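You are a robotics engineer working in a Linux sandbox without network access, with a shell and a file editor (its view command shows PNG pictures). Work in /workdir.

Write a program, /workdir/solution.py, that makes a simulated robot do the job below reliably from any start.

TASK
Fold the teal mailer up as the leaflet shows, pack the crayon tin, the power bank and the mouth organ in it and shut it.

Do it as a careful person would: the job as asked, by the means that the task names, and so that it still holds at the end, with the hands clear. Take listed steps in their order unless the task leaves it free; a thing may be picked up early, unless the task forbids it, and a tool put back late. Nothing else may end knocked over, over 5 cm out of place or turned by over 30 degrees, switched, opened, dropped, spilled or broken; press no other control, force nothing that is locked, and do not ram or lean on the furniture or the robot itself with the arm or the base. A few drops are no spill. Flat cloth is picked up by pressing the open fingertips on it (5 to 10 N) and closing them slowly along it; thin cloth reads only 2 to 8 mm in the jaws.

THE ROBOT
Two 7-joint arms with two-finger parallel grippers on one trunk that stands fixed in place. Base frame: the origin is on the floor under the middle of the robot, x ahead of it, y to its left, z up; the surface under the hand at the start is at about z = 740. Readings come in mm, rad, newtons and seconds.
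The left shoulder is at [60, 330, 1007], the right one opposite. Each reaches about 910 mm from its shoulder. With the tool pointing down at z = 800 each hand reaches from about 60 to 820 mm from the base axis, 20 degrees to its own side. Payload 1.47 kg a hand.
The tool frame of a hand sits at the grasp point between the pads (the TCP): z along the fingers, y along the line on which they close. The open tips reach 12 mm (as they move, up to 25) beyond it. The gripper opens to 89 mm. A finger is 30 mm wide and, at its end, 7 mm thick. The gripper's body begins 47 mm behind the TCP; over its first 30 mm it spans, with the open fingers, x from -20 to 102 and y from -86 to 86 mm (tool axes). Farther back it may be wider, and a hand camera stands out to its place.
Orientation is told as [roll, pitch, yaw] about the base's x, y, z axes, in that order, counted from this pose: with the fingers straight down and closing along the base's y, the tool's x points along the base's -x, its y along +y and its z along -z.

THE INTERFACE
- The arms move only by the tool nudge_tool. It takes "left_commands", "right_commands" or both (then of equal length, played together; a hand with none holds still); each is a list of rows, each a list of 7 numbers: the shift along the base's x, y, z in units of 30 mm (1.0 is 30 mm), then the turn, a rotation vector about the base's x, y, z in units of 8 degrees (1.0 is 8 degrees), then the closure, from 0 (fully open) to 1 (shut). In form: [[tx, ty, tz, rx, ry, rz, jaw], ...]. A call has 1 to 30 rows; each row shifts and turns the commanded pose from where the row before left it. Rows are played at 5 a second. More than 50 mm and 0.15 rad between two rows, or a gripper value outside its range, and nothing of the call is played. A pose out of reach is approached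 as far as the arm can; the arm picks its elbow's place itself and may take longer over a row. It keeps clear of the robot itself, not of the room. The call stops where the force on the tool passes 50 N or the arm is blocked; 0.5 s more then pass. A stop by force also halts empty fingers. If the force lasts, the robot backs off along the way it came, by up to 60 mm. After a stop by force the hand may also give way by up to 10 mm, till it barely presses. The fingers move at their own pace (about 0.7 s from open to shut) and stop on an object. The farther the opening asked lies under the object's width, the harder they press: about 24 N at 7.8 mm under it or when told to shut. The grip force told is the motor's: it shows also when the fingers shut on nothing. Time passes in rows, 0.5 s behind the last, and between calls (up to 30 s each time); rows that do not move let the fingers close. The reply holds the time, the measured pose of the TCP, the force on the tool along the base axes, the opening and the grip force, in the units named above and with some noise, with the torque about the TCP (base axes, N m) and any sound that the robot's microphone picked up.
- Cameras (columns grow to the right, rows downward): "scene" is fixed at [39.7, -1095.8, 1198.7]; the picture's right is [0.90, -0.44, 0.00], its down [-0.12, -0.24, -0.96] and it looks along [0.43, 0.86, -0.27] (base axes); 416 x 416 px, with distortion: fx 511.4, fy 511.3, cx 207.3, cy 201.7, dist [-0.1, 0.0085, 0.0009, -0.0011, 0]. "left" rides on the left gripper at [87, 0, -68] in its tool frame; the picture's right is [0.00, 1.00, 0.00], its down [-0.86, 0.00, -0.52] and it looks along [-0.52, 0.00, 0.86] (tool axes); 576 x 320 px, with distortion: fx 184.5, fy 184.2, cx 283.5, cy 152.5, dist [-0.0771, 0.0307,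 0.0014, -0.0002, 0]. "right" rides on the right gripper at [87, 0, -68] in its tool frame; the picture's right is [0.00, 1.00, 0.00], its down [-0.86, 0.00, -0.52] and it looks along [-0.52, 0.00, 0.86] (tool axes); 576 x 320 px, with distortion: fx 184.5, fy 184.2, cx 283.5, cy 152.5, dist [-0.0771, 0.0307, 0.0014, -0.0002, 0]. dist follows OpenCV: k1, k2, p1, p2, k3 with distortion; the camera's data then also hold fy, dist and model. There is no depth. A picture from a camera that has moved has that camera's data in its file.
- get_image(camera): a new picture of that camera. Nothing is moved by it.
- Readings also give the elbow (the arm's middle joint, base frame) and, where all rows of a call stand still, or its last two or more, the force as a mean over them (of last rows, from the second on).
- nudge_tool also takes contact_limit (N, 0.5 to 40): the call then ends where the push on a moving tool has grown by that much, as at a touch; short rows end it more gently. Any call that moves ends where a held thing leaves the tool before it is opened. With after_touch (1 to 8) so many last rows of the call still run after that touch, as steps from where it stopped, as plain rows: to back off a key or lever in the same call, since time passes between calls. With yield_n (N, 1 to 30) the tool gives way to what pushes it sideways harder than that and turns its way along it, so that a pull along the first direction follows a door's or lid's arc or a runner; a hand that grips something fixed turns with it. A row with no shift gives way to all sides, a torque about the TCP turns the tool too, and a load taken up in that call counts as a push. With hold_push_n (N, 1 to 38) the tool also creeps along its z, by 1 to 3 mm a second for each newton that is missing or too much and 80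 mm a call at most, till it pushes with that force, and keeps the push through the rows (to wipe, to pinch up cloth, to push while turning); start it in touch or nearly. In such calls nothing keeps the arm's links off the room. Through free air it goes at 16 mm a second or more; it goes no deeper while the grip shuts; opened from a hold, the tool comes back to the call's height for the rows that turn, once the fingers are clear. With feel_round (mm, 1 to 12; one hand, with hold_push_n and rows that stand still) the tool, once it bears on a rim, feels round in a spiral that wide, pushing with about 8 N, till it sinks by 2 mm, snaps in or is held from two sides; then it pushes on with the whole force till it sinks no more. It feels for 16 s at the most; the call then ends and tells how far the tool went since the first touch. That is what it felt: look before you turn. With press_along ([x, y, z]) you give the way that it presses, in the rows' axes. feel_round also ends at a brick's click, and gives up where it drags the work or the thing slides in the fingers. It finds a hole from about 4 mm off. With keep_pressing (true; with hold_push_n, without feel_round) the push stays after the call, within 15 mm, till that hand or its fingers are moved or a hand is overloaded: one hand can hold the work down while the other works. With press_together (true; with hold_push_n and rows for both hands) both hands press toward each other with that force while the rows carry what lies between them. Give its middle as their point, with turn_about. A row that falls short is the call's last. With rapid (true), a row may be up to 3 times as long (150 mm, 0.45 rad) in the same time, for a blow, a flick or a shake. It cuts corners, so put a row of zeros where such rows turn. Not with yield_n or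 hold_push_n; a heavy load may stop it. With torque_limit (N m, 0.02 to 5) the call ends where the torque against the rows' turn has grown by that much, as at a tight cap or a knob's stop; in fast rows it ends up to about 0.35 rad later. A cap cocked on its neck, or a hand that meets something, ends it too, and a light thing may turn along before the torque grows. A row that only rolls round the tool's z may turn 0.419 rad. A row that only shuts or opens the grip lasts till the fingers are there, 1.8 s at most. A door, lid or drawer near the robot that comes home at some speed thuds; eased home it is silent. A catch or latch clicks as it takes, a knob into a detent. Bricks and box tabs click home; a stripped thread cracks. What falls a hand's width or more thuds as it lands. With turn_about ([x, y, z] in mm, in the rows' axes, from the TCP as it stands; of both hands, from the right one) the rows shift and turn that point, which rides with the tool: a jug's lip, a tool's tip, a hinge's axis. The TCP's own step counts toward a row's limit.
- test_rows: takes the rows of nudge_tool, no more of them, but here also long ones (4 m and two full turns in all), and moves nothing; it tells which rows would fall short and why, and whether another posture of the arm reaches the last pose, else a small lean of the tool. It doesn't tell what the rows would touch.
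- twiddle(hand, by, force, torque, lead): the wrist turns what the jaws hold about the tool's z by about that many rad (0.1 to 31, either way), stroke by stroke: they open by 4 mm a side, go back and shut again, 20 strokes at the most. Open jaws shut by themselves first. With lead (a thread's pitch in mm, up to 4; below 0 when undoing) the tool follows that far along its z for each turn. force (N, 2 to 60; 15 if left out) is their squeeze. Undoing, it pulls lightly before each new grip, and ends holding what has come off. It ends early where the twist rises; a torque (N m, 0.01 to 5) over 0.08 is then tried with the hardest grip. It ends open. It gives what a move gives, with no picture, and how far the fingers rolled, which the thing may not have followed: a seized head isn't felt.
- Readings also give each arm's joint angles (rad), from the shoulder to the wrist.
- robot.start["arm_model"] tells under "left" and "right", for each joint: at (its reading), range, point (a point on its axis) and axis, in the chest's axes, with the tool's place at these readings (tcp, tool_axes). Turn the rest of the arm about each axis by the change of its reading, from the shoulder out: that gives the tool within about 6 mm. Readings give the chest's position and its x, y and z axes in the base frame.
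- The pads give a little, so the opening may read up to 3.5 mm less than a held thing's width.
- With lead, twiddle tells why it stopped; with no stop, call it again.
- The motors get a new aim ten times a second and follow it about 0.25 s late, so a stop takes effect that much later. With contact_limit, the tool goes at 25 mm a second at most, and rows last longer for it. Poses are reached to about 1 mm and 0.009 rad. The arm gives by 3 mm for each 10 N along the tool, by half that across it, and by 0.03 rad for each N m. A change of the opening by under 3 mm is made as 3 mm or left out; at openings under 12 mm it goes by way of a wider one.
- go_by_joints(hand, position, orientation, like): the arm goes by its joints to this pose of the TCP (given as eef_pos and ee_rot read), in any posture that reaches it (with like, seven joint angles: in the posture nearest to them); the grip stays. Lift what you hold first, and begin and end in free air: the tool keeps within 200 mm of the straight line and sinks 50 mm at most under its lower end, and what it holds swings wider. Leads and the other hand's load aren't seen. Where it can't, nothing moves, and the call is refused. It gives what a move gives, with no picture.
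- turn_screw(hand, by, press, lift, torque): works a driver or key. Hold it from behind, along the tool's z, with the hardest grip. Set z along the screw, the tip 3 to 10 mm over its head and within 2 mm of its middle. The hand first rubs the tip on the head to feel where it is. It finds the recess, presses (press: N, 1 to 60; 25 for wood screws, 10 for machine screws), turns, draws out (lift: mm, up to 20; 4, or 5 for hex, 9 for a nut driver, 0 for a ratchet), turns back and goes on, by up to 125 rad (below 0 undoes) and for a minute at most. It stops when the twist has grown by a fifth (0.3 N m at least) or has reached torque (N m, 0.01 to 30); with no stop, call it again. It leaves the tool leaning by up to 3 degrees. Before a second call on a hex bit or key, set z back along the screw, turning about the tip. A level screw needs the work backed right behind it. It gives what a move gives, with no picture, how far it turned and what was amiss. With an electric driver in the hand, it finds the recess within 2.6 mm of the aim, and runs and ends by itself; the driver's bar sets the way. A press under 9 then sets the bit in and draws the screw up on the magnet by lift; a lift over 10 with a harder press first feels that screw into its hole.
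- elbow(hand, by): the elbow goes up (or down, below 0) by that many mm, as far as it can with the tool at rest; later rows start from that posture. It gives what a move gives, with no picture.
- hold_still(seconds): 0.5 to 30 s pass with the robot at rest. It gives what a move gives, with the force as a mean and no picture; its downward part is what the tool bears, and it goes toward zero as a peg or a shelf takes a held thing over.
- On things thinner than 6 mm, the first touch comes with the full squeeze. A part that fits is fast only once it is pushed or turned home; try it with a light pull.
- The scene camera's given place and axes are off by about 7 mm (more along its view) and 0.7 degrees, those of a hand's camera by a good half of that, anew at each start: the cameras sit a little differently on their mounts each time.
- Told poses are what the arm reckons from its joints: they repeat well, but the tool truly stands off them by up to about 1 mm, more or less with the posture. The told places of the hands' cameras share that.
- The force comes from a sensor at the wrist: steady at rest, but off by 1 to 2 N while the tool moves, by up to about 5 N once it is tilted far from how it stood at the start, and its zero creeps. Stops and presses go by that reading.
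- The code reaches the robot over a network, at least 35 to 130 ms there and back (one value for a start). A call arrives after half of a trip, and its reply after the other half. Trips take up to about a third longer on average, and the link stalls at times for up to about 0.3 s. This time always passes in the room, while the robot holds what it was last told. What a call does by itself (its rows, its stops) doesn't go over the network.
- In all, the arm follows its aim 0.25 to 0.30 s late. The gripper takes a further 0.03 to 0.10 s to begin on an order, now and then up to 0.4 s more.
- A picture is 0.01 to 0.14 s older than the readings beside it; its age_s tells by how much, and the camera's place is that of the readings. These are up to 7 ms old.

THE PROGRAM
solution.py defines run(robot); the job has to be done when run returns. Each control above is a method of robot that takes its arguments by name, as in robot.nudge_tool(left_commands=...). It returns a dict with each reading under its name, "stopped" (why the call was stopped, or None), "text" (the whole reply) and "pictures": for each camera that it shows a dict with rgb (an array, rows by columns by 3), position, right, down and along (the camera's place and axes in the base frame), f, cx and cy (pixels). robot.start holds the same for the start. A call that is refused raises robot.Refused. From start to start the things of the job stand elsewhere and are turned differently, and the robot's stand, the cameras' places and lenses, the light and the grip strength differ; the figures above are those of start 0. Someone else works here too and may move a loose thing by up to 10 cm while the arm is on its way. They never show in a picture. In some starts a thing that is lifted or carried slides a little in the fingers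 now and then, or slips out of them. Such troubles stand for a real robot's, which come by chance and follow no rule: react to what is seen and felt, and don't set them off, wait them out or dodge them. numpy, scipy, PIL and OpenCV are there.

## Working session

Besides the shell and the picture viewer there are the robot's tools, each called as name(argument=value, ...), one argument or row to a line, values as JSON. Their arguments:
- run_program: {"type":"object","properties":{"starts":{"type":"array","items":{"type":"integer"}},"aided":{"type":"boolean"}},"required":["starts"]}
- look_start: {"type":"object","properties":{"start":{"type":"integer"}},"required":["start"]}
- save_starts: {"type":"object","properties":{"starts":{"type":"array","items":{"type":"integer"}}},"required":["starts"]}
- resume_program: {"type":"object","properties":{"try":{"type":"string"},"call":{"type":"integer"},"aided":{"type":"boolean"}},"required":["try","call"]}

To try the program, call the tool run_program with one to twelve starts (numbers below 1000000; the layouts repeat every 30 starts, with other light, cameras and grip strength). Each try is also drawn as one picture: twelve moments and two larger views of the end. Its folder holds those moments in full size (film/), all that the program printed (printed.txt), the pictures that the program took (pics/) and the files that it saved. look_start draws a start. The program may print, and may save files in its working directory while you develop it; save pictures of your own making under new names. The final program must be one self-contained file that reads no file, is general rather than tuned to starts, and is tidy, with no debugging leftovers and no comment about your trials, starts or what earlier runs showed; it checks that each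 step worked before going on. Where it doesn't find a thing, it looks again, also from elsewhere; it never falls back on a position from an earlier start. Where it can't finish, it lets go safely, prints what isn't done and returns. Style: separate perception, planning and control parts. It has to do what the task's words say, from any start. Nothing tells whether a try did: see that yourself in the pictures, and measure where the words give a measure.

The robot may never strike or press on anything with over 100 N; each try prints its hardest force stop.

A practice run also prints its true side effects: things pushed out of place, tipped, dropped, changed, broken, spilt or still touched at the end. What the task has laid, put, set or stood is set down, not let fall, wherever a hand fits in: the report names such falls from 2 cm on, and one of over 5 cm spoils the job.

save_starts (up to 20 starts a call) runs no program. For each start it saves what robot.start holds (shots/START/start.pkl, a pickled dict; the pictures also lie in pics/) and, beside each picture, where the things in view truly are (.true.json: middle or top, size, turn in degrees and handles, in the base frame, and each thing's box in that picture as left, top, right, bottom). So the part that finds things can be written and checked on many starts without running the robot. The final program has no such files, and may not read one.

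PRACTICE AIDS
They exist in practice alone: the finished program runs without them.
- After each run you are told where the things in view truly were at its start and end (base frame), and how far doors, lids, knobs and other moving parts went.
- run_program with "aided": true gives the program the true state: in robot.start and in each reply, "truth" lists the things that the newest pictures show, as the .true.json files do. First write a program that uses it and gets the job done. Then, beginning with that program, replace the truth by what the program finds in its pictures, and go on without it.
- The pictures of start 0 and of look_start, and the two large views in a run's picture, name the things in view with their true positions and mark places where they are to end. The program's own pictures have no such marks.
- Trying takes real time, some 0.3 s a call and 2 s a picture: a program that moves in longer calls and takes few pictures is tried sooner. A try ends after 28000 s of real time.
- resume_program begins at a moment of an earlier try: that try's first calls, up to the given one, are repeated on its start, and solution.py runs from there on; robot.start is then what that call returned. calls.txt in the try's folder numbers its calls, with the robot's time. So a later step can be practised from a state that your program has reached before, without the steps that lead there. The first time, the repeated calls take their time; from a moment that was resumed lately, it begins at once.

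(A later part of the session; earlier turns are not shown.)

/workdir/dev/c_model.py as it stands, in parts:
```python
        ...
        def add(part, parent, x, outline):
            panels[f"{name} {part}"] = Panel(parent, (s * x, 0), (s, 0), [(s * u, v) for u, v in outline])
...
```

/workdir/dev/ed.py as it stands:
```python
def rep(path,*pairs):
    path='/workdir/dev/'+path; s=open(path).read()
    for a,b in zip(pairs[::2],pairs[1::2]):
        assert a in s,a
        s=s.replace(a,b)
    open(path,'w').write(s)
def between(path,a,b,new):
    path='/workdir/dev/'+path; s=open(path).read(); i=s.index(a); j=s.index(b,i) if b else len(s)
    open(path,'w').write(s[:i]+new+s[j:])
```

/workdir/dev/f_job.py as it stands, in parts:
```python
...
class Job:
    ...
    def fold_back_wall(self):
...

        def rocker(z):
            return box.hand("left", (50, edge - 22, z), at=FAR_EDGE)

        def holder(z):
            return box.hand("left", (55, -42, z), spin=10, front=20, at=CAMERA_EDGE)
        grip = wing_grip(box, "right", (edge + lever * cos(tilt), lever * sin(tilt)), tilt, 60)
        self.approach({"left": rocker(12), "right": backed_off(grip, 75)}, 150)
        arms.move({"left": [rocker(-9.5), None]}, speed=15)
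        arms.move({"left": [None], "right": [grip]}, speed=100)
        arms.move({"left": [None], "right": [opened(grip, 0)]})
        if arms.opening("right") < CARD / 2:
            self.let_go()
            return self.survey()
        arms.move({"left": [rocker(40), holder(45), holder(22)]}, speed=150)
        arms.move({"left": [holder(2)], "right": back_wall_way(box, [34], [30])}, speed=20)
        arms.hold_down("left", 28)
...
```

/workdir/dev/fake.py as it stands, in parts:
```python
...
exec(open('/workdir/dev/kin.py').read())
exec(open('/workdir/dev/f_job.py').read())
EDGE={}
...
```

```bash
cd /workdir
sed -n '/==== .*back wall/,/==== .*front wall/p' runs/048_start53/log.txt | cut -c1-150;  grep -E "====|SOUND|squeeze|lock_flap|SEE|INPLACE False" runs/048_start53/log.txt | sed -n '/front wall/,/push the/p' | cut -c1-150; grep -c "click" runs/04[78]*/log.txt | tr '\n' ' '; grep -ho "heard.*" runs/04[78]*/log.txt | sort | uniq -c
```

```text
==== #82 fold the back wall up 
#84 170s fold_back_wa:1434 l(-49,-127,14) r(171,171,83) F(2,-1,-2) o60 M(0,1,2)y0 t0 
INPLACE True 203 28
#87 173s fold_back_wa:1435 l(-50,-124,-10) F(1,0,3) M(0,-8,36)y0 t23 fW=-4
#88 174s fold_back_wa:1436 l(-51,-124,-10) F(-1,-2,2) r(95,171,74) F(2,-1,-2) o60 M(-13,-9,33)y5 t22 
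#89 176s fold_back_wa:1437 l(-50,-124,-9) F(-2,-3,6) r(92,171,75) F(0,-4,-2) o3 M(-12,-6,26)y5 t14 bW=-2 fW=-10 Lid=3 RWg=5
#90 178s fold_back_wa:1441 l(-59,-26,25) M(-11,-5,23)y5 t14 bW=0 fW=-1 Lid=2
#91 180s fold_back_wa:1442 l(-57,-27,11) F(-3,0,8) r(93,164,67) F(3,1,-2) o3 M(-11,-7,8)y5 t6 bW=14 fW=5 Lid=10 RWg=9
#94 184s fold_back_wa:hold l(-57,-27,8) F(0,1,26) M(-12,-6,3)y6 t1 bW=27 fW=2 Lid=2
#95 188s fold_back_wa:1447 r(97,81,125) F(7,4,-6) o4 M(-11,-7,4)y5 t2 bW=81 LfE=2 LoW=2 Lid=-11 RWg=13
#96 191s fold_back_wa:1447 r(98,26,109) F(18,4,2) o4 M(-17,-7,1)y7 t0 bW=124 LoW=0 Lid=-45 RWg=17
#97 192s fold_back_wa:1447 r(94,15,98) F(23,5,6) o4 M(-20,-8,1)y8 t0 bW=138 LbE=-5 Lid=-57 RbE=-5
#98 194s fold_back_wa:1447 r(92,10,93) F(24,7,6) o4 bW=142 LbE=-14 Lid=-60 RbE=-14
#99 195s fold_back_wa:1447 r(90,7,88) F(22,8,8) o4 bW=146 LbE=-24 Lid=-62 RbE=-24
#100 216s fold_back_wa:wait M(-21,-9,1)y8 t0 LbE=-28 Lid=-64 RbE=-28
#101 219s fold_back_wa:1450 r(83,79,111) F(5,0,-9) o3 M(-20,-10,2)y6 t0 bW=93 LbE=-14 Lid=-38 RbE=-14 RWg=11
#102 220s fold_back_wa:1451 r(80,78,112) F(1,-1,-2) o30 M(-20,-10,1)y6 t0 bW=86 Lid=-37
#103 222s fold_back_wa:1452 r(159,74,116) F(2,-1,-3) o30 bW=81
#104 223s fold_back_wa:1453 l(-57,-29,43) M(-20,-11,1)y6 t0 
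#106 234s look:1204 l(-130,58,241) r(132,57,241) 
SEE 0.6,-0.5,0.2 b=80(81) Lid=-34(-36) LbE=-14(-14) RbE=-12(-14)
==== #108 fold the front wall up bW=81 LbE=-14 Lid=-36 RbE=-14 RWg=10
==== #108 fold the front wall up bW=81 LbE=-14 Lid=-36 RbE=-14 RWg=10
SEE 0.3,-0.2,-0.5
SEE 0.1,-0.2,-0.4
SEE none
SEE -0.9,0.1,0.3 f=89(91) b=74(74) Lid=-35(-36) Tk=-0(-0) LWg=0(0) RWg=10(10) Lo=0(0) LfE=-27(-26) LbE=-13(-13) Ro=0(0) RfE=-29(-26) RbE=-13(-13)
==== #160 fold the right front ear in bW=74 fW=91 LbE=-13 LfE=-26 Lid=-36 RbE=-13 RfE=-26 RWg=10
SEE 0.0,0.2,-0.7 f=85(86) RfE=87(90)
==== #177 fold the right back ear in bW=74 fW=86 LbE=-13 LfE=-26 Lid=-36 RbE=-13 RfE=90 RWg=10
SEE 0.4,0.3,-0.7 b=78(77) Lid=-36(-36) RbE=92(89)
==== #194 fold the left front ear in bW=77 fW=86 LbE=-13 LfE=-26 Lid=-36 RbE=89 RfE=90 RWg=10
SEE -0.1,0.5,-0.8 f=84(84) LfE=89(89)
==== #211 fold the left back ear in bW=77 fW=84 LbE=-13 LfE=89 Lid=-36 RbE=89 RfE=90 RWg=10
SEE -0.1,-0.5,0.2 b=76(76) Lid=-35(-36) LbE=91(89)
==== #228 roll the right side wall over and lock it bW=76 fW=84 LbE=89 LfE=89 Lid=-36 RbE=89 RfE=90 RWg=10
SEE -0.4,0.3,-0.5
#261 601s squeeze_wall:1577 r(78,-9,32) o36 RiW=61 RWt=85
#263 605s squeeze_wall:1579 r(86,-7,32) F(2,-1,2) o18 RiW=85 RWt=82
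#264 608s squeeze_wall:1584 r(90,-8,34) F(3,-1,-2) o10 M(0,-1,2)y1 t1 RiW=109 RWt=71
#265 610s squeeze_wall:1588 r(89,-8,34) o40 M(0,-1,1)y1 t0 RiW=107
#266 612s squeeze_wall:1589 r(89,-8,104) o40 
#267 614s lock_flap:1597 r(88,-2,72) 
#268 617s lock_flap:pres r(85,-1,69) F(6,-6,21) M(-1,-1,1)y1 t0 RiW=93 RWt=87 SOUND heard: click, click
#269 618s lock_flap:1599 r(87,-2,104) bW=88
SEE 0.0,0.4,-0.2 f=90(90) b=87(88) Lid=-35(-36) Ro=87(90)
==== #273 roll the left side wall over and lock it bW=88 fW=90 LbE=89 LfE=89 Lid=-36 RbE=90 RfE=90 RiW=93 RWg=10 RoW=90 RWt=86
#299 680s squeeze_wall:1577 l(-79,-8,32) o37 J-4,-16,58,163,16,21,39 LiW=46 LWt=99
#301 684s squeeze_wall:1579 l(-85,-8,33) F(-2,-2,7) o21 J-1,-17,55,164,19,20,36 LiW=68 LWt=95
#302 687s squeeze_wall:1584 l(-90,-9,34) F(-1,0,3) o10 J-1,-18,54,164,18,22,36 M(-1,0,1)y-1 t0 LiW=110 LWt=70
#303 689s squeeze_wall:1588 l(-90,-9,33) o40 J-2,-17,55,164,17,21,36 LiW=100 LWt=79
#304 691s squeeze_wall:1589 l(-90,-9,104) o40 
#305 693s lock_flap:1597 l(-87,-2,72) 
#306 696s lock_flap:pres l(-84,0,66) F(-2,-4,22) LiW=86 LWt=94 SOUND heard: click, click
#307 697s lock_flap:1599 l(-87,-2,102) 
SEE 0.0,0.6,0.2 f=90(91) b=90(91) Lid=-34(-35) Lo=87(90)
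==== #311 push the box onto the table bW=91 fW=91 LbE=90 LfE=90 LiW=86 LoW=90 LWt=93 Lid=-35 RbE=90 RfE=90 RiW=93 RWg=10 RoW=90 RWt=86
runs/047_start37/log.txt:2 runs/047_start38/log.txt:2 runs/047_start40/log.txt:2 runs/047_start41/log.txt:2 runs/047_start43/log.txt:2 runs/047_start45/log.txt:2 runs/047_start46/log.txt:2 runs/047_start48/log.txt:0 runs/048_start2/log.txt:2 runs/048_start49/log.txt:2 runs/048_start50/log.txt:2 runs/048_start51/log.txt:2 runs/048_start53/log.txt:2 runs/048_start55/log.txt:2 runs/048_start56/log.txt:2 runs/048_start57/log.txt:2 runs/048_start58/log.txt:2 runs/048_start78/log.txt:2      34 heard: click, click
```

```bash
cd /workdir; python3 - <<'EOF'
exec(open('/workdir/dev/ed.py').read())
rep('f_job.py','rocker(-9.5)','rocker(-7.8)')
EOF
cat > mkfinal <<'EOF'
#!/bin/bash
cd /workdir; cat dev/[a-f]_*.py | grep -v "self.debug" > solution.py && python3 -m py_compile solution.py
EOF
chmod +x mkfinal; ./mkfinal; wc -l solution.py; python3 - <<'EOF'
import re,ast
s=open('/workdir/solution.py').read(); t=ast.parse(s)
names=set()
for n in ast.walk(t):
    if isinstance(n,(ast.FunctionDef,ast.ClassDef)): names.add(n.name)
    if isinstance(n,ast.Name) and isinstance(n.ctx,ast.Store): names.add(n.id)
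    if isinstance(n,ast.arg): names.add(n.arg)
    if isinstance(n,ast.Attribute) and isinstance(n.ctx,ast.Store): names.add(n.attr)
print([n for n in names if len(re.findall(r'\b'+n+r'\b',s))<2])
print([(i+1,len(l)) for i,l in enumerate(s.split('\n')) if len(l)>122])
EOF
cat dev/a_geometry.py dev/c_model.py; sed -n '200,232p;278,400p' dev/e_plan.py
```

```text
1675 solution.py
[]
[(255, 123), (600, 123), (717, 124), (761, 125), (979, 123), (1158, 123), (1559, 123)]
"""Fold the teal mailer, pack it and shut it.

Lengths are in mm and angles in degrees. The mailer's frame has its origin on the table under the middle
of the mailer's floor, X to the mailer's right, Y toward its lid and Z up.
"""
import re
from collections import namedtuple

import cv2
import numpy as np
from scipy.ndimage import maximum_filter1d
from scipy.optimize import least_squares
from scipy.spatial.transform import Rotation

# ======================================================================================== geometry

HANDS = ("left", "right")
SIDE = {"left": -1, "right": 1}
OTHER = {"left": "right", "right": "left"}
TOOL_DOWN = np.diag([-1.0, 1.0, -1.0])
TABLE_HEIGHT = 740.0
FULL_OPENING = 88.7
FINGER_HALF_WIDTH = 15.7
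SHOULDER = {"left": np.array([60.0, 330.0, 1007.0]), "right": np.array([60.0, -330.0, 1007.0])}
WRIST_REACH, WRIST_TO_TCP = 700.0, 247.0

Pose = namedtuple("Pose", "p R opening")


class Mishap(Exception):
    """A motion did not go as planned; its step may be tried again."""


class Unfinished(Exception):
    """A step of the job could not be done."""


def sin(angle):
    return np.sin(np.radians(angle))


def cos(angle):
    return np.cos(np.radians(angle))


def wrap(angle, period=360.0):
    return (angle + period / 2) % period - period / 2


def turn(axis, angle):
    """Rotation matrix about the axis 'x', 'y' or 'z'."""
    return Rotation.from_euler(axis, angle, degrees=True).as_matrix()


def tip_length(opening):
    """How far the fingertips reach beyond the TCP."""
    return np.sqrt(55.0 ** 2 - (opening / 2 - 9.0) ** 2) - 29.8


class Frame:
    """A level frame: an origin and a turn about the vertical."""

    def __init__(self, x, y, z, yaw):
        self.origin = np.array([x, y, z], float)
        self.yaw = float(yaw)
        self.R = turn("z", yaw)

    def to_base(self, points):
        return np.asarray(points, float) @ self.R.T + self.origin

    def to_local(self, points):
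        return (np.asarray(points, float) - self.origin) @ self.R

    def shifted(self, x, y, turned=0.0):
        """The frame that stands at (x, y) in this one."""
        return Frame(*self.to_base([x, y, 0.0]), self.yaw + turned)

    def place_of(self, other):
        """The x, y and turn of another frame in this one."""
        return (*self.to_local(other.origin)[:2], wrap(other.yaw - self.yaw))

    def hand(self, hand, point, spin=0.0, out=0.0, front=0.0, opening=0.0, at=(0.0, 0.0, 0.0), side=None):
        """The pose that brings the spot `at` of the fingertips (tool axes) to `point`.

        All is given as for the right hand and mirrored for the left. With no angles the fingers point down
        and close along X, the camera toward the front; `spin` turns the camera inward, `out` then leans
        the hand to its own side and `front` to the front.
        """
        s = side or SIDE[hand]
        R = self.R @ turn("x", front) @ turn("y", s * out) @ turn("z", 90 - s * spin) @ TOOL_DOWN
        spot = np.array([at[0], s * at[1], at[2] + tip_length(opening)])
        return Pose(self.to_base([s * point[0], point[1], point[2]]) - R @ spot, R, opening)


def split_attitude(hand, R):
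    """An attitude as its lean (a rotation vector) and its turn about the vertical, within the wrist's range."""
    axis = np.cross([0.0, 0.0, -1.0], R[:, 2])
    size = np.linalg.norm(axis)
    lean = axis / size * np.arctan2(size, -R[2, 2]) if size > 1e-9 else np.zeros(3)
    level = Rotation.from_rotvec(-lean).as_matrix() @ R @ TOOL_DOWN
    middle = -SIDE[hand] * (150.0 + 0.9 * max(0.0, SIDE[hand] * np.degrees(lean[0])))
    return lean, middle + wrap(np.degrees(np.arctan2(level[1, 0], level[0, 0])) - middle)


def join_attitude(lean, twist):
    return Rotation.from_rotvec(lean).as_matrix() @ turn("z", twist) @ TOOL_DOWN


def raised(pose, by):
    return pose._replace(p=pose.p + [0.0, 0.0, by])


def shifted(pose, frame, x=0.0, y=0.0, z=0.0):
    return pose._replace(p=pose.p + frame.R @ [x, y, z])


def backed_off(pose, by):
    return pose._replace(p=pose.p - pose.R[:, 2] * by)


def opened(pose, opening):
    return pose._replace(opening=opening)


def sweep(start, end, step=10.0):
    return np.linspace(start, end, max(1, int(np.ceil(abs(end - start) / step))) + 1)


def within_reach(hand, pose):
    """The pose, drawn in toward the shoulder on its own level if the wrist would not get there."""
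    arm = pose.p - WRIST_TO_TCP * pose.R[:, 2] - SHOULDER[hand]
    share = np.sqrt(WRIST_REACH ** 2 - arm[2] ** 2) / np.linalg.norm(arm[:2])
    return pose._replace(p=pose.p - max(0.0, 1 - share) * arm * [1, 1, 0])

# ================================================================================ the mailer's model

CARD = 3.0
WALL_HINGE_Y = 56.5
EAR_HINGE_X = 89.9
SIDE_HINGE_X = 93.2
WING_HINGE_X = 82.0
WALL = 65.1
LID = 109.6
TUCK = 58.3
LID_HINGE_Y = 121.6
TUCK_HINGE_Y = 231.2
BOX_HEIGHT = 68.0
UPRIGHT = 90.0

Thing = namedtuple("Thing", "name length width height top colour")
THINGS = (Thing("crayon tin", 88.0, 50.0, 16.0, (88.0, 50.0), "yellow"),
          Thing("power bank", 90.0, 45.0, 16.0, (90.0, 45.0), "pink"),
          Thing("mouth organ", 100.0, 27.0, 18.0, (89.0, 25.0), None))

Panel = namedtuple("Panel", "parent hinge outward outline")


def _panels():
    """The blank's panels in its flat state: parent, a point of the crease, the way out from it, the outline."""
    def both_sides(half):
        return half + [(-x, y) for x, y in reversed(half)]

    panels = {
        "floor": Panel(None, (0, 0), (0, 0), both_sides([(93.2, -56.5), (93.2, 56.5)])),
        "front": Panel("floor", (0, -56.5), (0, -1),
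                       both_sides([(89.9, -56.5), (89.9, -120.5), (11, -120.5), (8, -113.5), (3, -110.5)])),
        "back": Panel("floor", (0, 56.5), (0, 1), both_sides([(89.9, 56.5), (89.9, 121.6)])),
        "lid": Panel("back", (0, 121.6), (0, 1), both_sides([(82, 121.6), (82, 231.2)])),
        "tuck": Panel("lid", (0, 231.2), (0, 1),
                      both_sides([(78, 231.2), (78, 267), (75, 278), (68, 286), (57, 289.5)])),
    }
    ear = [(89.9, 58.5), (141, 60), (141, 103), (118, 116), (89.9, 118)]
    wing = [(82, 124), (100, 130), (117, 143), (130, 157), (138, 171), (138, 207), (82, 224)]
    for name, s in SIDE.items():
        def add(part, parent, x, outline):
            panels[f"{name} {part}"] = Panel(parent, (s * x, 0), (s, 0), [(s * u, v) for u, v in outline])
        add("front ear", "front", 89.9, [(u, -v) for u, v in ear])
        add("back ear", "back", 89.9, ear)
        add("wing", "lid", 82.0, wing)
        add("outer", "floor", 93.2, [(93.2, -55.5), (158.3, -55.5), (158.3, 55.5), (93.2, 55.5)])
        add("top", f"{name} outer", 158.3, [(158.3, -55), (165.1, -55), (165.1, 55), (158.3, 55)])
        add("inner", f"{name} top", 165.1, [(165.1, -53.5), (227, -50.5), (227, 50.5), (165.1, 53.5)])
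    return panels


PANELS = _panels()


def panel_motions(folds):
    """For each panel the (R, t) that takes its flat points to their place with the creases at `folds`."""
    motions = {}
    for name, panel in PANELS.items():
        if panel.parent is None:
            motions[name] = np.eye(3), np.zeros(3)
            continue
        axis = np.array([panel.outward[1], -panel.outward[0], 0.0])
        own = Rotation.from_rotvec(axis * np.radians(folds.get(name, 0.0))).as_matrix()
        hinge = np.array([*panel.hinge, CARD / 2])
        R, t = motions[panel.parent]
        motions[name] = R @ own, R @ (hinge - own @ hinge) + t
    return motions



def along_outline(outline, spacing):
    """Points along a closed outline, each with the outward normal there."""
    corners = np.array(outline, float)
    sides = np.roll(corners, -1, 0) - corners
    handedness = np.sign(np.sum(corners[:, 0] * sides[:, 1] - corners[:, 1] * sides[:, 0]))
    points, normals = [], []
    for corner, side in zip(corners, sides):
        length = np.linalg.norm(side)
        count = max(1, round(length / spacing))
        points += [corner + side * (k + 0.5) / count for k in range(count)]
        normals += [handedness * np.array([side[1], -side[0]]) / length] * count
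    return np.array(points), np.array(normals)
        point = (62, -WALL_HINGE_Y - 52 * cos(a) - CARD / 2 * sin(a), CARD / 2 * (1 - cos(a)) + 52 * sin(a))
        way.append(frame.hand("right", point, spin=0, front=np.interp(a, [40, 110], [33, 5]), at=FAR_EDGE))
    return way


def front_ear_way(frame, hand, angles, gap=0.0):
    """The upright hand turns with the ear and pushes it round with the flat side of its fingers."""
    off = CARD / 2 + gap
    return [frame.hand(hand, (EAR_HINGE_X + 35 * cos(a) + off * sin(a), -WALL_HINGE_Y - 1 + 35 * sin(a) - off * cos(a), 7),
                       spin=180 - a, at=CAMERA_EDGE) for a in angles]


def behind_back_ear(frame, hand, x, y):
    return frame.hand(hand, (x, y, 22), spin=180, out=58)


def back_ear_way(frame, hand, angles):
    """The hand reaches in from the side, under the wing, and sweeps the ear round with its tip."""
    way = []
    for a in angles:
        radius = np.interp(a, [90, 120], [32, 42])
        off = FINGER_HALF_WIDTH * abs(cos(a)) + CARD / 2
        point = (EAR_HINGE_X + radius * cos(a) + off * sin(a), WALL_HINGE_Y + 1 - radius * sin(a) + off * cos(a), 16)
        way.append(frame.hand(hand, point, spin=180, out=50, at=(0, -5, 0)))
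    return way


def ear_press(frame, hand, height):
    """The open hand with a fingertip over the top corner of each of its two ears."""
    return frame.hand(hand, (EAR_HINGE_X + 2, 0, height), spin=270, opening=76)


def floor_hold(frame, hand):
def tuck_grip(frame, lid, tuck):
    """The right hand lies level and holds the tuck flap from the side."""
    flat = Frame(0, 0, 0, 0).hand("right", (63, TUCK_HINGE_Y + 43, CARD / 2), spin=0, out=90)
    return carried(frame, {"back": UPRIGHT, "lid": lid, "tuck": tuck}, "tuck", flat)


def wing_pinch(frame, hand, lid, wing, opening=0.0):
    """The hand holds its wing by the faces, at a slant to the wing's crease."""
    s = SIDE[hand]
    spot = Frame(s * (WING_HINGE_X + 34), LID_HINGE_Y + 62, 0, s * 30)
    flat = spot.hand(hand, (0, 0, CARD / 2), spin=180, out=90, opening=opening)
    return carried(frame, {"back": UPRIGHT, "lid": lid, hand + " wing": wing}, hand + " wing", flat)


def wing_clamp(frame, hand, lid, x, behind, opening):
    """The level hand with its tips at `x`: one pad `behind` the lid, the other over the wing."""
    flat = Frame(0, 0, 0, 0).hand(hand, (x, LID_HINGE_Y + 64, opening / 2 - behind), spin=180, out=90, opening=opening)
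    return carried(frame, {"back": UPRIGHT, "lid": lid}, "lid", flat)


def wall_hold(frame):
    """The shut left hand on top of the left wall, leaning out of the lid's way."""
    return frame.hand("left", (91, -10, BOX_HEIGHT), spin=180, out=55, at=(0, 5, 0))


def lid_tongs(frame, lid, reach, tuck=None, opening=FULL_OPENING):
    """The upright right hand: its rear finger on the lid and, if `tuck` is given, its front finger on the tuck flap."""
    motions = panel_motions({"back": UPRIGHT, "lid": lid, "tuck": tuck or 0.0})
    rear, end = (motions["lid"][0] @ [0, LID_HINGE_Y + r, 0] + motions["lid"][1] for r in (reach, LID + 2))
    rear[1] = max(rear[1], end[1])
    if tuck:
        crease, tip = (motions["tuck"][0] @ [0, TUCK_HINGE_Y + r, 0] + motions["tuck"][1] for r in (0, TUCK))
        opening = rear[1] - np.interp(rear[2], [tip[2], crease[2]], [tip[1], crease[1]])
    return frame.hand("right", rear - [0, opening / 2, 0], spin=270, opening=opening)
```

```bash
cd /workdir; ls; cat mkfinal; wc -l dev/[a-f]_*.py solution.py; grep -n "side" dev/a_geometry.py; grep -n "\.hand(" dev/[a-f]_*.py | grep -c side; awk 'length>120{print FILENAME": "FNR": "length}' dev/[a-f]_*.py
```

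```text
__pycache__
dev
lg
m_scene0.png
m_scene1.png
m_scene2.png
mk
mkfinal
pics
runs
shots
show_true.py
solution.py
start0
summ.py
z.png
z2.png
#!/bin/bash
cd /workdir; cat dev/[a-f]_*.py | grep -v "self.debug" > solution.py && python3 -m py_compile solution.py
   133 dev/a_geometry.py
   165 dev/b_control.py
    83 dev/c_model.py
   393 dev/d_eyes.py
   311 dev/e_plan.py
   593 dev/f_job.py
  1675 solution.py
  3353 total
82:    def hand(self, hand, point, spin=0.0, out=0.0, front=0.0, opening=0.0, at=(0.0, 0.0, 0.0), side=None):
87:        the hand to its own side and `front` to the front.
89:        s = side or SIDE[hand]
0
dev/b_control.py: 122: 123
dev/d_eyes.py: 220: 123
dev/d_eyes.py: 238: 122
dev/d_eyes.py: 332: 122
dev/d_eyes.py: 338: 124
dev/d_eyes.py: 383: 125
dev/e_plan.py: 208: 123
dev/f_job.py: 76: 123
dev/f_job.py: 455: 121
dev/f_job.py: 477: 123
```

```bash
cd /workdir; cat dev/a_geometry.py dev/b_*.py
```

```text
"""Fold the teal mailer, pack it and shut it.

Lengths are in mm and angles in degrees. The mailer's frame has its origin on the table under the middle
of the mailer's floor, X to the mailer's right, Y toward its lid and Z up.
"""
import re
from collections import namedtuple

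import cv2
import numpy as np
from scipy.ndimage import maximum_filter1d
from scipy.optimize import least_squares
from scipy.spatial.transform import Rotation

# ======================================================================================== geometry

HANDS = ("left", "right")
SIDE = {"left": -1, "right": 1}
OTHER = {"left": "right", "right": "left"}
TOOL_DOWN = np.diag([-1.0, 1.0, -1.0])
TABLE_HEIGHT = 740.0
FULL_OPENING = 88.7
FINGER_HALF_WIDTH = 15.7
SHOULDER = {"left": np.array([60.0, 330.0, 1007.0]), "right": np.array([60.0, -330.0, 1007.0])}
WRIST_REACH, WRIST_TO_TCP = 700.0, 247.0

Pose = namedtuple("Pose", "p R opening")


class Mishap(Exception):
    """A motion did not go as planned; its step may be tried again."""


class Unfinished(Exception):
    """A step of the job could not be done."""


def sin(angle):
    return np.sin(np.radians(angle))


def cos(angle):
    return np.cos(np.radians(angle))


def wrap(angle, period=360.0):
    return (angle + period / 2) % period - period / 2


def turn(axis, angle):
    """Rotation matrix about the axis 'x', 'y' or 'z'."""
    return Rotation.from_euler(axis, angle, degrees=True).as_matrix()


def tip_length(opening):
    """How far the fingertips reach beyond the TCP."""
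    return np.sqrt(55.0 ** 2 - (opening / 2 - 9.0) ** 2) - 29.8


class Frame:
    """A level frame: an origin and a turn about the vertical."""

    def __init__(self, x, y, z, yaw):
        self.origin = np.array([x, y, z], float)
        self.yaw = float(yaw)
        self.R = turn("z", yaw)

    def to_base(self, points):
        return np.asarray(points, float) @ self.R.T + self.origin

    def to_local(self, points):
        return (np.asarray(points, float) - self.origin) @ self.R

    def shifted(self, x, y, turned=0.0):
        """The frame that stands at (x, y) in this one."""
        return Frame(*self.to_base([x, y, 0.0]), self.yaw + turned)

    def place_of(self, other):
        """The x, y and turn of another frame in this one."""
        return (*self.to_local(other.origin)[:2], wrap(other.yaw - self.yaw))

    def hand(self, hand, point, spin=0.0, out=0.0, front=0.0, opening=0.0, at=(0.0, 0.0, 0.0), side=None):
        """The pose that brings the spot `at` of the fingertips (tool axes) to `point`.

        All is given as for the right hand and mirrored for the left. With no angles the fingers point down
        and close along X, the camera toward the front; `spin` turns the camera inward, `out` then leans
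        the hand to its own side and `front` to the front.
        """
        s = side or SIDE[hand]
        R = self.R @ turn("x", front) @ turn("y", s * out) @ turn("z", 90 - s * spin) @ TOOL_DOWN
        spot = np.array([at[0], s * at[1], at[2] + tip_length(opening)])
        return Pose(self.to_base([s * point[0], point[1], point[2]]) - R @ spot, R, opening)


def split_attitude(hand, R):
    """An attitude as its lean (a rotation vector) and its turn about the vertical, within the wrist's range."""
    axis = np.cross([0.0, 0.0, -1.0], R[:, 2])
    size = np.linalg.norm(axis)
    lean = axis / size * np.arctan2(size, -R[2, 2]) if size > 1e-9 else np.zeros(3)
    level = Rotation.from_rotvec(-lean).as_matrix() @ R @ TOOL_DOWN
    middle = -SIDE[hand] * (150.0 + 0.9 * max(0.0, SIDE[hand] * np.degrees(lean[0])))
    return lean, middle + wrap(np.degrees(np.arctan2(level[1, 0], level[0, 0])) - middle)


def join_attitude(lean, twist):
    return Rotation.from_rotvec(lean).as_matrix() @ turn("z", twist) @ TOOL_DOWN


def raised(pose, by):
    return pose._replace(p=pose.p + [0.0, 0.0, by])


def shifted(pose, frame, x=0.0, y=0.0, z=0.0):
    return pose._replace(p=pose.p + frame.R @ [x, y, z])


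def backed_off(pose, by):
    return pose._replace(p=pose.p - pose.R[:, 2] * by)


def opened(pose, opening):
    return pose._replace(opening=opening)


def sweep(start, end, step=10.0):
    return np.linspace(start, end, max(1, int(np.ceil(abs(end - start) / step))) + 1)


def within_reach(hand, pose):
    """The pose, drawn in toward the shoulder on its own level if the wrist would not get there."""
    arm = pose.p - WRIST_TO_TCP * pose.R[:, 2] - SHOULDER[hand]
    share = np.sqrt(WRIST_REACH ** 2 - arm[2] ** 2) / np.linalg.norm(arm[:2])
    return pose._replace(p=pose.p - max(0.0, 1 - share) * arm * [1, 1, 0])

# ========================================================================================= control

class Arms:
    """Moves the two hands along lists of poses."""

    ROW_SHIFT, ROW_TURN, ROWS_PER_CALL, ROWS_PER_SECOND = 30.0, 8.0, 30, 5.0
    SIDE_STIFFNESS, PRESS_STIFFNESS = 1.8, 1.7
    TRAVEL_GAP = 260.0

    def __init__(self, robot):
        self.robot = robot
        self.reading = robot.start
        self.asked = {hand: min(robot.start[hand + "_opening"], FULL_OPENING) for hand in HANDS}
        self.slack = {hand: np.zeros(3) for hand in HANDS}
        self.pressing = {}
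        self.clicks = 0

    def pose(self, hand):
        R = Rotation.from_euler("xyz", self.reading[hand + "_ee_rot"]).as_matrix() @ TOOL_DOWN
        return Pose(np.array(self.reading[hand + "_eef_pos"], float), R, self.asked[hand])

    def tip(self, hand):
        pose = self.pose(hand)
        return pose.p + pose.R[:, 2] * tip_length(self.opening(hand))

    def force(self, hand):
        return np.array(self.reading[hand + "_ft_force"], float)

    def opening(self, hand):
        return self.reading[hand + "_opening"]

    def shoulder_twist(self, hand):
        return abs(np.degrees(self.reading[hand + "_joint angles"][2]))

    def _row(self, shift, twist, opening):
        jaw = np.clip(1 - opening / FULL_OPENING, 0, 1)
        return [float(v) for v in (*(shift / self.ROW_SHIFT), *(np.degrees(twist) / self.ROW_TURN), jaw)]

    def _rows(self, ways, speed):
        """Rows for all hands, which pass their n-th poses together, and the leg that each row belongs to."""
        here = {hand: self.pose(hand)._replace(p=self.pose(hand).p + self.slack[hand]) for hand in ways}
        rows, leg_of_row = {hand: [] for hand in ways}, []
        for i in range(max(len(way) for way in ways.values())):
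            goals = {hand: way[i] if i < len(way) and way[i] else here[hand] for hand, way in ways.items()}
            legs, count = {}, 1.0
            for hand, goal in goals.items():
                lean0, twist0 = split_attitude(hand, here[hand].R)
                lean1, twist1 = split_attitude(hand, goal.R)
                legs[hand] = lean0, twist0, lean1 - lean0, twist1 - twist0
                angle = np.hypot(np.degrees(np.linalg.norm(lean1 - lean0)), twist1 - twist0)
                length = np.linalg.norm(goal.p - here[hand].p)
                count = max(count, length * self.ROWS_PER_SECOND / speed, angle / 7.5)
            count = int(np.ceil(count - 1e-6))
            leg_of_row += [i] * count
            for hand, goal in goals.items():
                lean, twist, more_lean, more_twist = legs[hand]
                last = here[hand].R
                for k in range(1, count + 1):
                    R = join_attitude(lean + more_lean * k / count, twist + more_twist * k / count)
                    step = Rotation.from_matrix(R @ last.T).as_rotvec()
                    rows[hand].append(self._row((goal.p - here[hand].p) / count, step, goal.opening))
                    last = R
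            here = goals
        for hand, way in ways.items():
            self.asked[hand] = here[hand].opening
            if any(way):
                self.slack[hand] = np.zeros(3)
                self.pressing.pop(hand, None)
        return rows, leg_of_row

    def _note(self, reply):
        self.reading = {**self.reading, "stopped": None, **reply}
        self.clicks += sum(line.count("click") for line in reply["text"].splitlines() if line.startswith("heard"))

    def _play(self, ways, speed, **options):
        """Plays the ways; returns why they were stopped and in which leg, or None."""
        rows, leg_of_row = self._rows(ways, speed)
        for i in range(0, len(leg_of_row), self.ROWS_PER_CALL):
            commands = {hand + "_commands": r[i:i + self.ROWS_PER_CALL] for hand, r in rows.items()}
            self._note(self.robot.nudge_tool(**commands, **options))
            if self.reading["stopped"]:
                row = re.search(r"row (\d+)", self.reading["stopped"])
                return self.reading["stopped"], leg_of_row[i + int(row.group(1)) - 1 if row else i]
        return None

    def move(self, ways, speed=200.0, carrying=False):
        """Plays the ways ({hand: poses}); None in a way is a short halt.

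        Card that leaves the fingers is no mishap, nor is a single jolt under a hand that holds the work down.
        """
        for attempt in range(4):
            stop = self._play(ways, speed)
            if stop is None:
                return self._check_arrival(ways)
            reason, leg = stop
            jolted = next((hand for hand in self.pressing if f"({hand} hand): the force" in reason), None)
            if jolted and not attempt:
                self.hold_down(jolted, self.pressing[jolted])
            elif carrying or "left the tool" not in reason:
                raise Mishap(reason)
            ways = {hand: [next((pose for pose in way[leg::-1] if pose), None)] + way[leg + 1:]
                    for hand, way in ways.items()}
        raise Mishap("the motion was stopped again and again")

    def _check_arrival(self, ways):
        for hand, way in ways.items():
            goal = next((pose for pose in reversed(way) if pose), None)
            if goal and np.linalg.norm(goal.p - self.pose(hand).p) > 25.0:
                raise Mishap(f"the {hand} hand fell short")

    def touch(self, hand, goal, force):
        """Goes slowly toward the goal until the hand meets something."""
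        self._play({hand: [goal]}, 25.0, contact_limit=force)

    def travel(self, goals, height):
        """Up to `height` over the table, across with the hands well apart, and down to the goals ({hand: pose})."""
        def aloft(poses):
            high = {hand: within_reach(hand, raised(pose, max(0.0, TABLE_HEIGHT + height - pose.p[2])))
                    for hand, pose in poses.items()}
            crowding = max(0.0, self.TRAVEL_GAP - (poses["left"].p[1] - poses["right"].p[1]))
            return high, {hand: pose._replace(p=pose.p - [0, SIDE[hand] * crowding / 2, 0]) for hand, pose in high.items()}
        stations = [*aloft({hand: self.pose(hand) for hand in HANDS}), *reversed(aloft(goals)), goals]
        self.move({hand: [station[hand] for station in stations] for hand in HANDS})

    def take_posture(self, hand, pose, joints):
        """Goes to a pose in the posture that is nearest to `joints`."""
        angles = Rotation.from_matrix(pose.R @ TOOL_DOWN).as_euler("xyz")
        self._note(self.robot.go_by_joints(hand=hand, position=pose.p.tolist(), orientation=angles.tolist(),
                                           like=joints.tolist()))

    def lift(self, hand, by):
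        self.move({hand: [raised(self.pose(hand), by)]})

    def set_opening(self, hand, opening):
        self.move({hand: [opened(self.pose(hand), opening)]})

    def hold_down(self, hand, force):
        """Presses straight down, with no push to the side, and keeps pressing until this hand moves again."""
        still = self._row(np.zeros(3), np.zeros(3), self.asked[hand])
        shift = np.zeros(3)
        for attempt in range(4):
            rows = [self._row(shift, np.zeros(3), self.asked[hand])] + [still] * (2 if attempt else 4)
            self._note(self.robot.nudge_tool(**{hand + "_commands": rows}, hold_push_n=force,
                                             keep_pressing=True, press_along=[0, 0, -1]))
            self.slack[hand] = self.slack[hand] + shift
            shift = self.force(hand) * [1, 1, 0] / self.SIDE_STIFFNESS
            if np.linalg.norm(self.force(hand)[:2]) < 2.0:
                break
        self.slack[hand][2] = -self.force(hand)[2] / self.PRESS_STIFFNESS
        self.pressing[hand] = force

    def press(self, hand, force, opening, seconds=1.0):
        """Presses straight down for a moment, the jaws going to `opening`."""
        rows = [self._row(np.zeros(3), np.zeros(3), opening)] * round(seconds * self.ROWS_PER_SECOND)
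        self._note(self.robot.nudge_tool(**{hand + "_commands": rows}, hold_push_n=force, press_along=[0, 0, -1]))
        self.asked[hand] = opening

    def wait(self, seconds):
        self._note(self.robot.hold_still(seconds=seconds))

    def picture(self, hand):
        """A picture from the camera on this hand, with the hand's name and pose added."""
        self._note(self.robot.get_image(camera=hand))
        return {**self.reading["pictures"][hand], "hand": hand, "pose": opened(self.pose(hand), self.opening(hand))}
```

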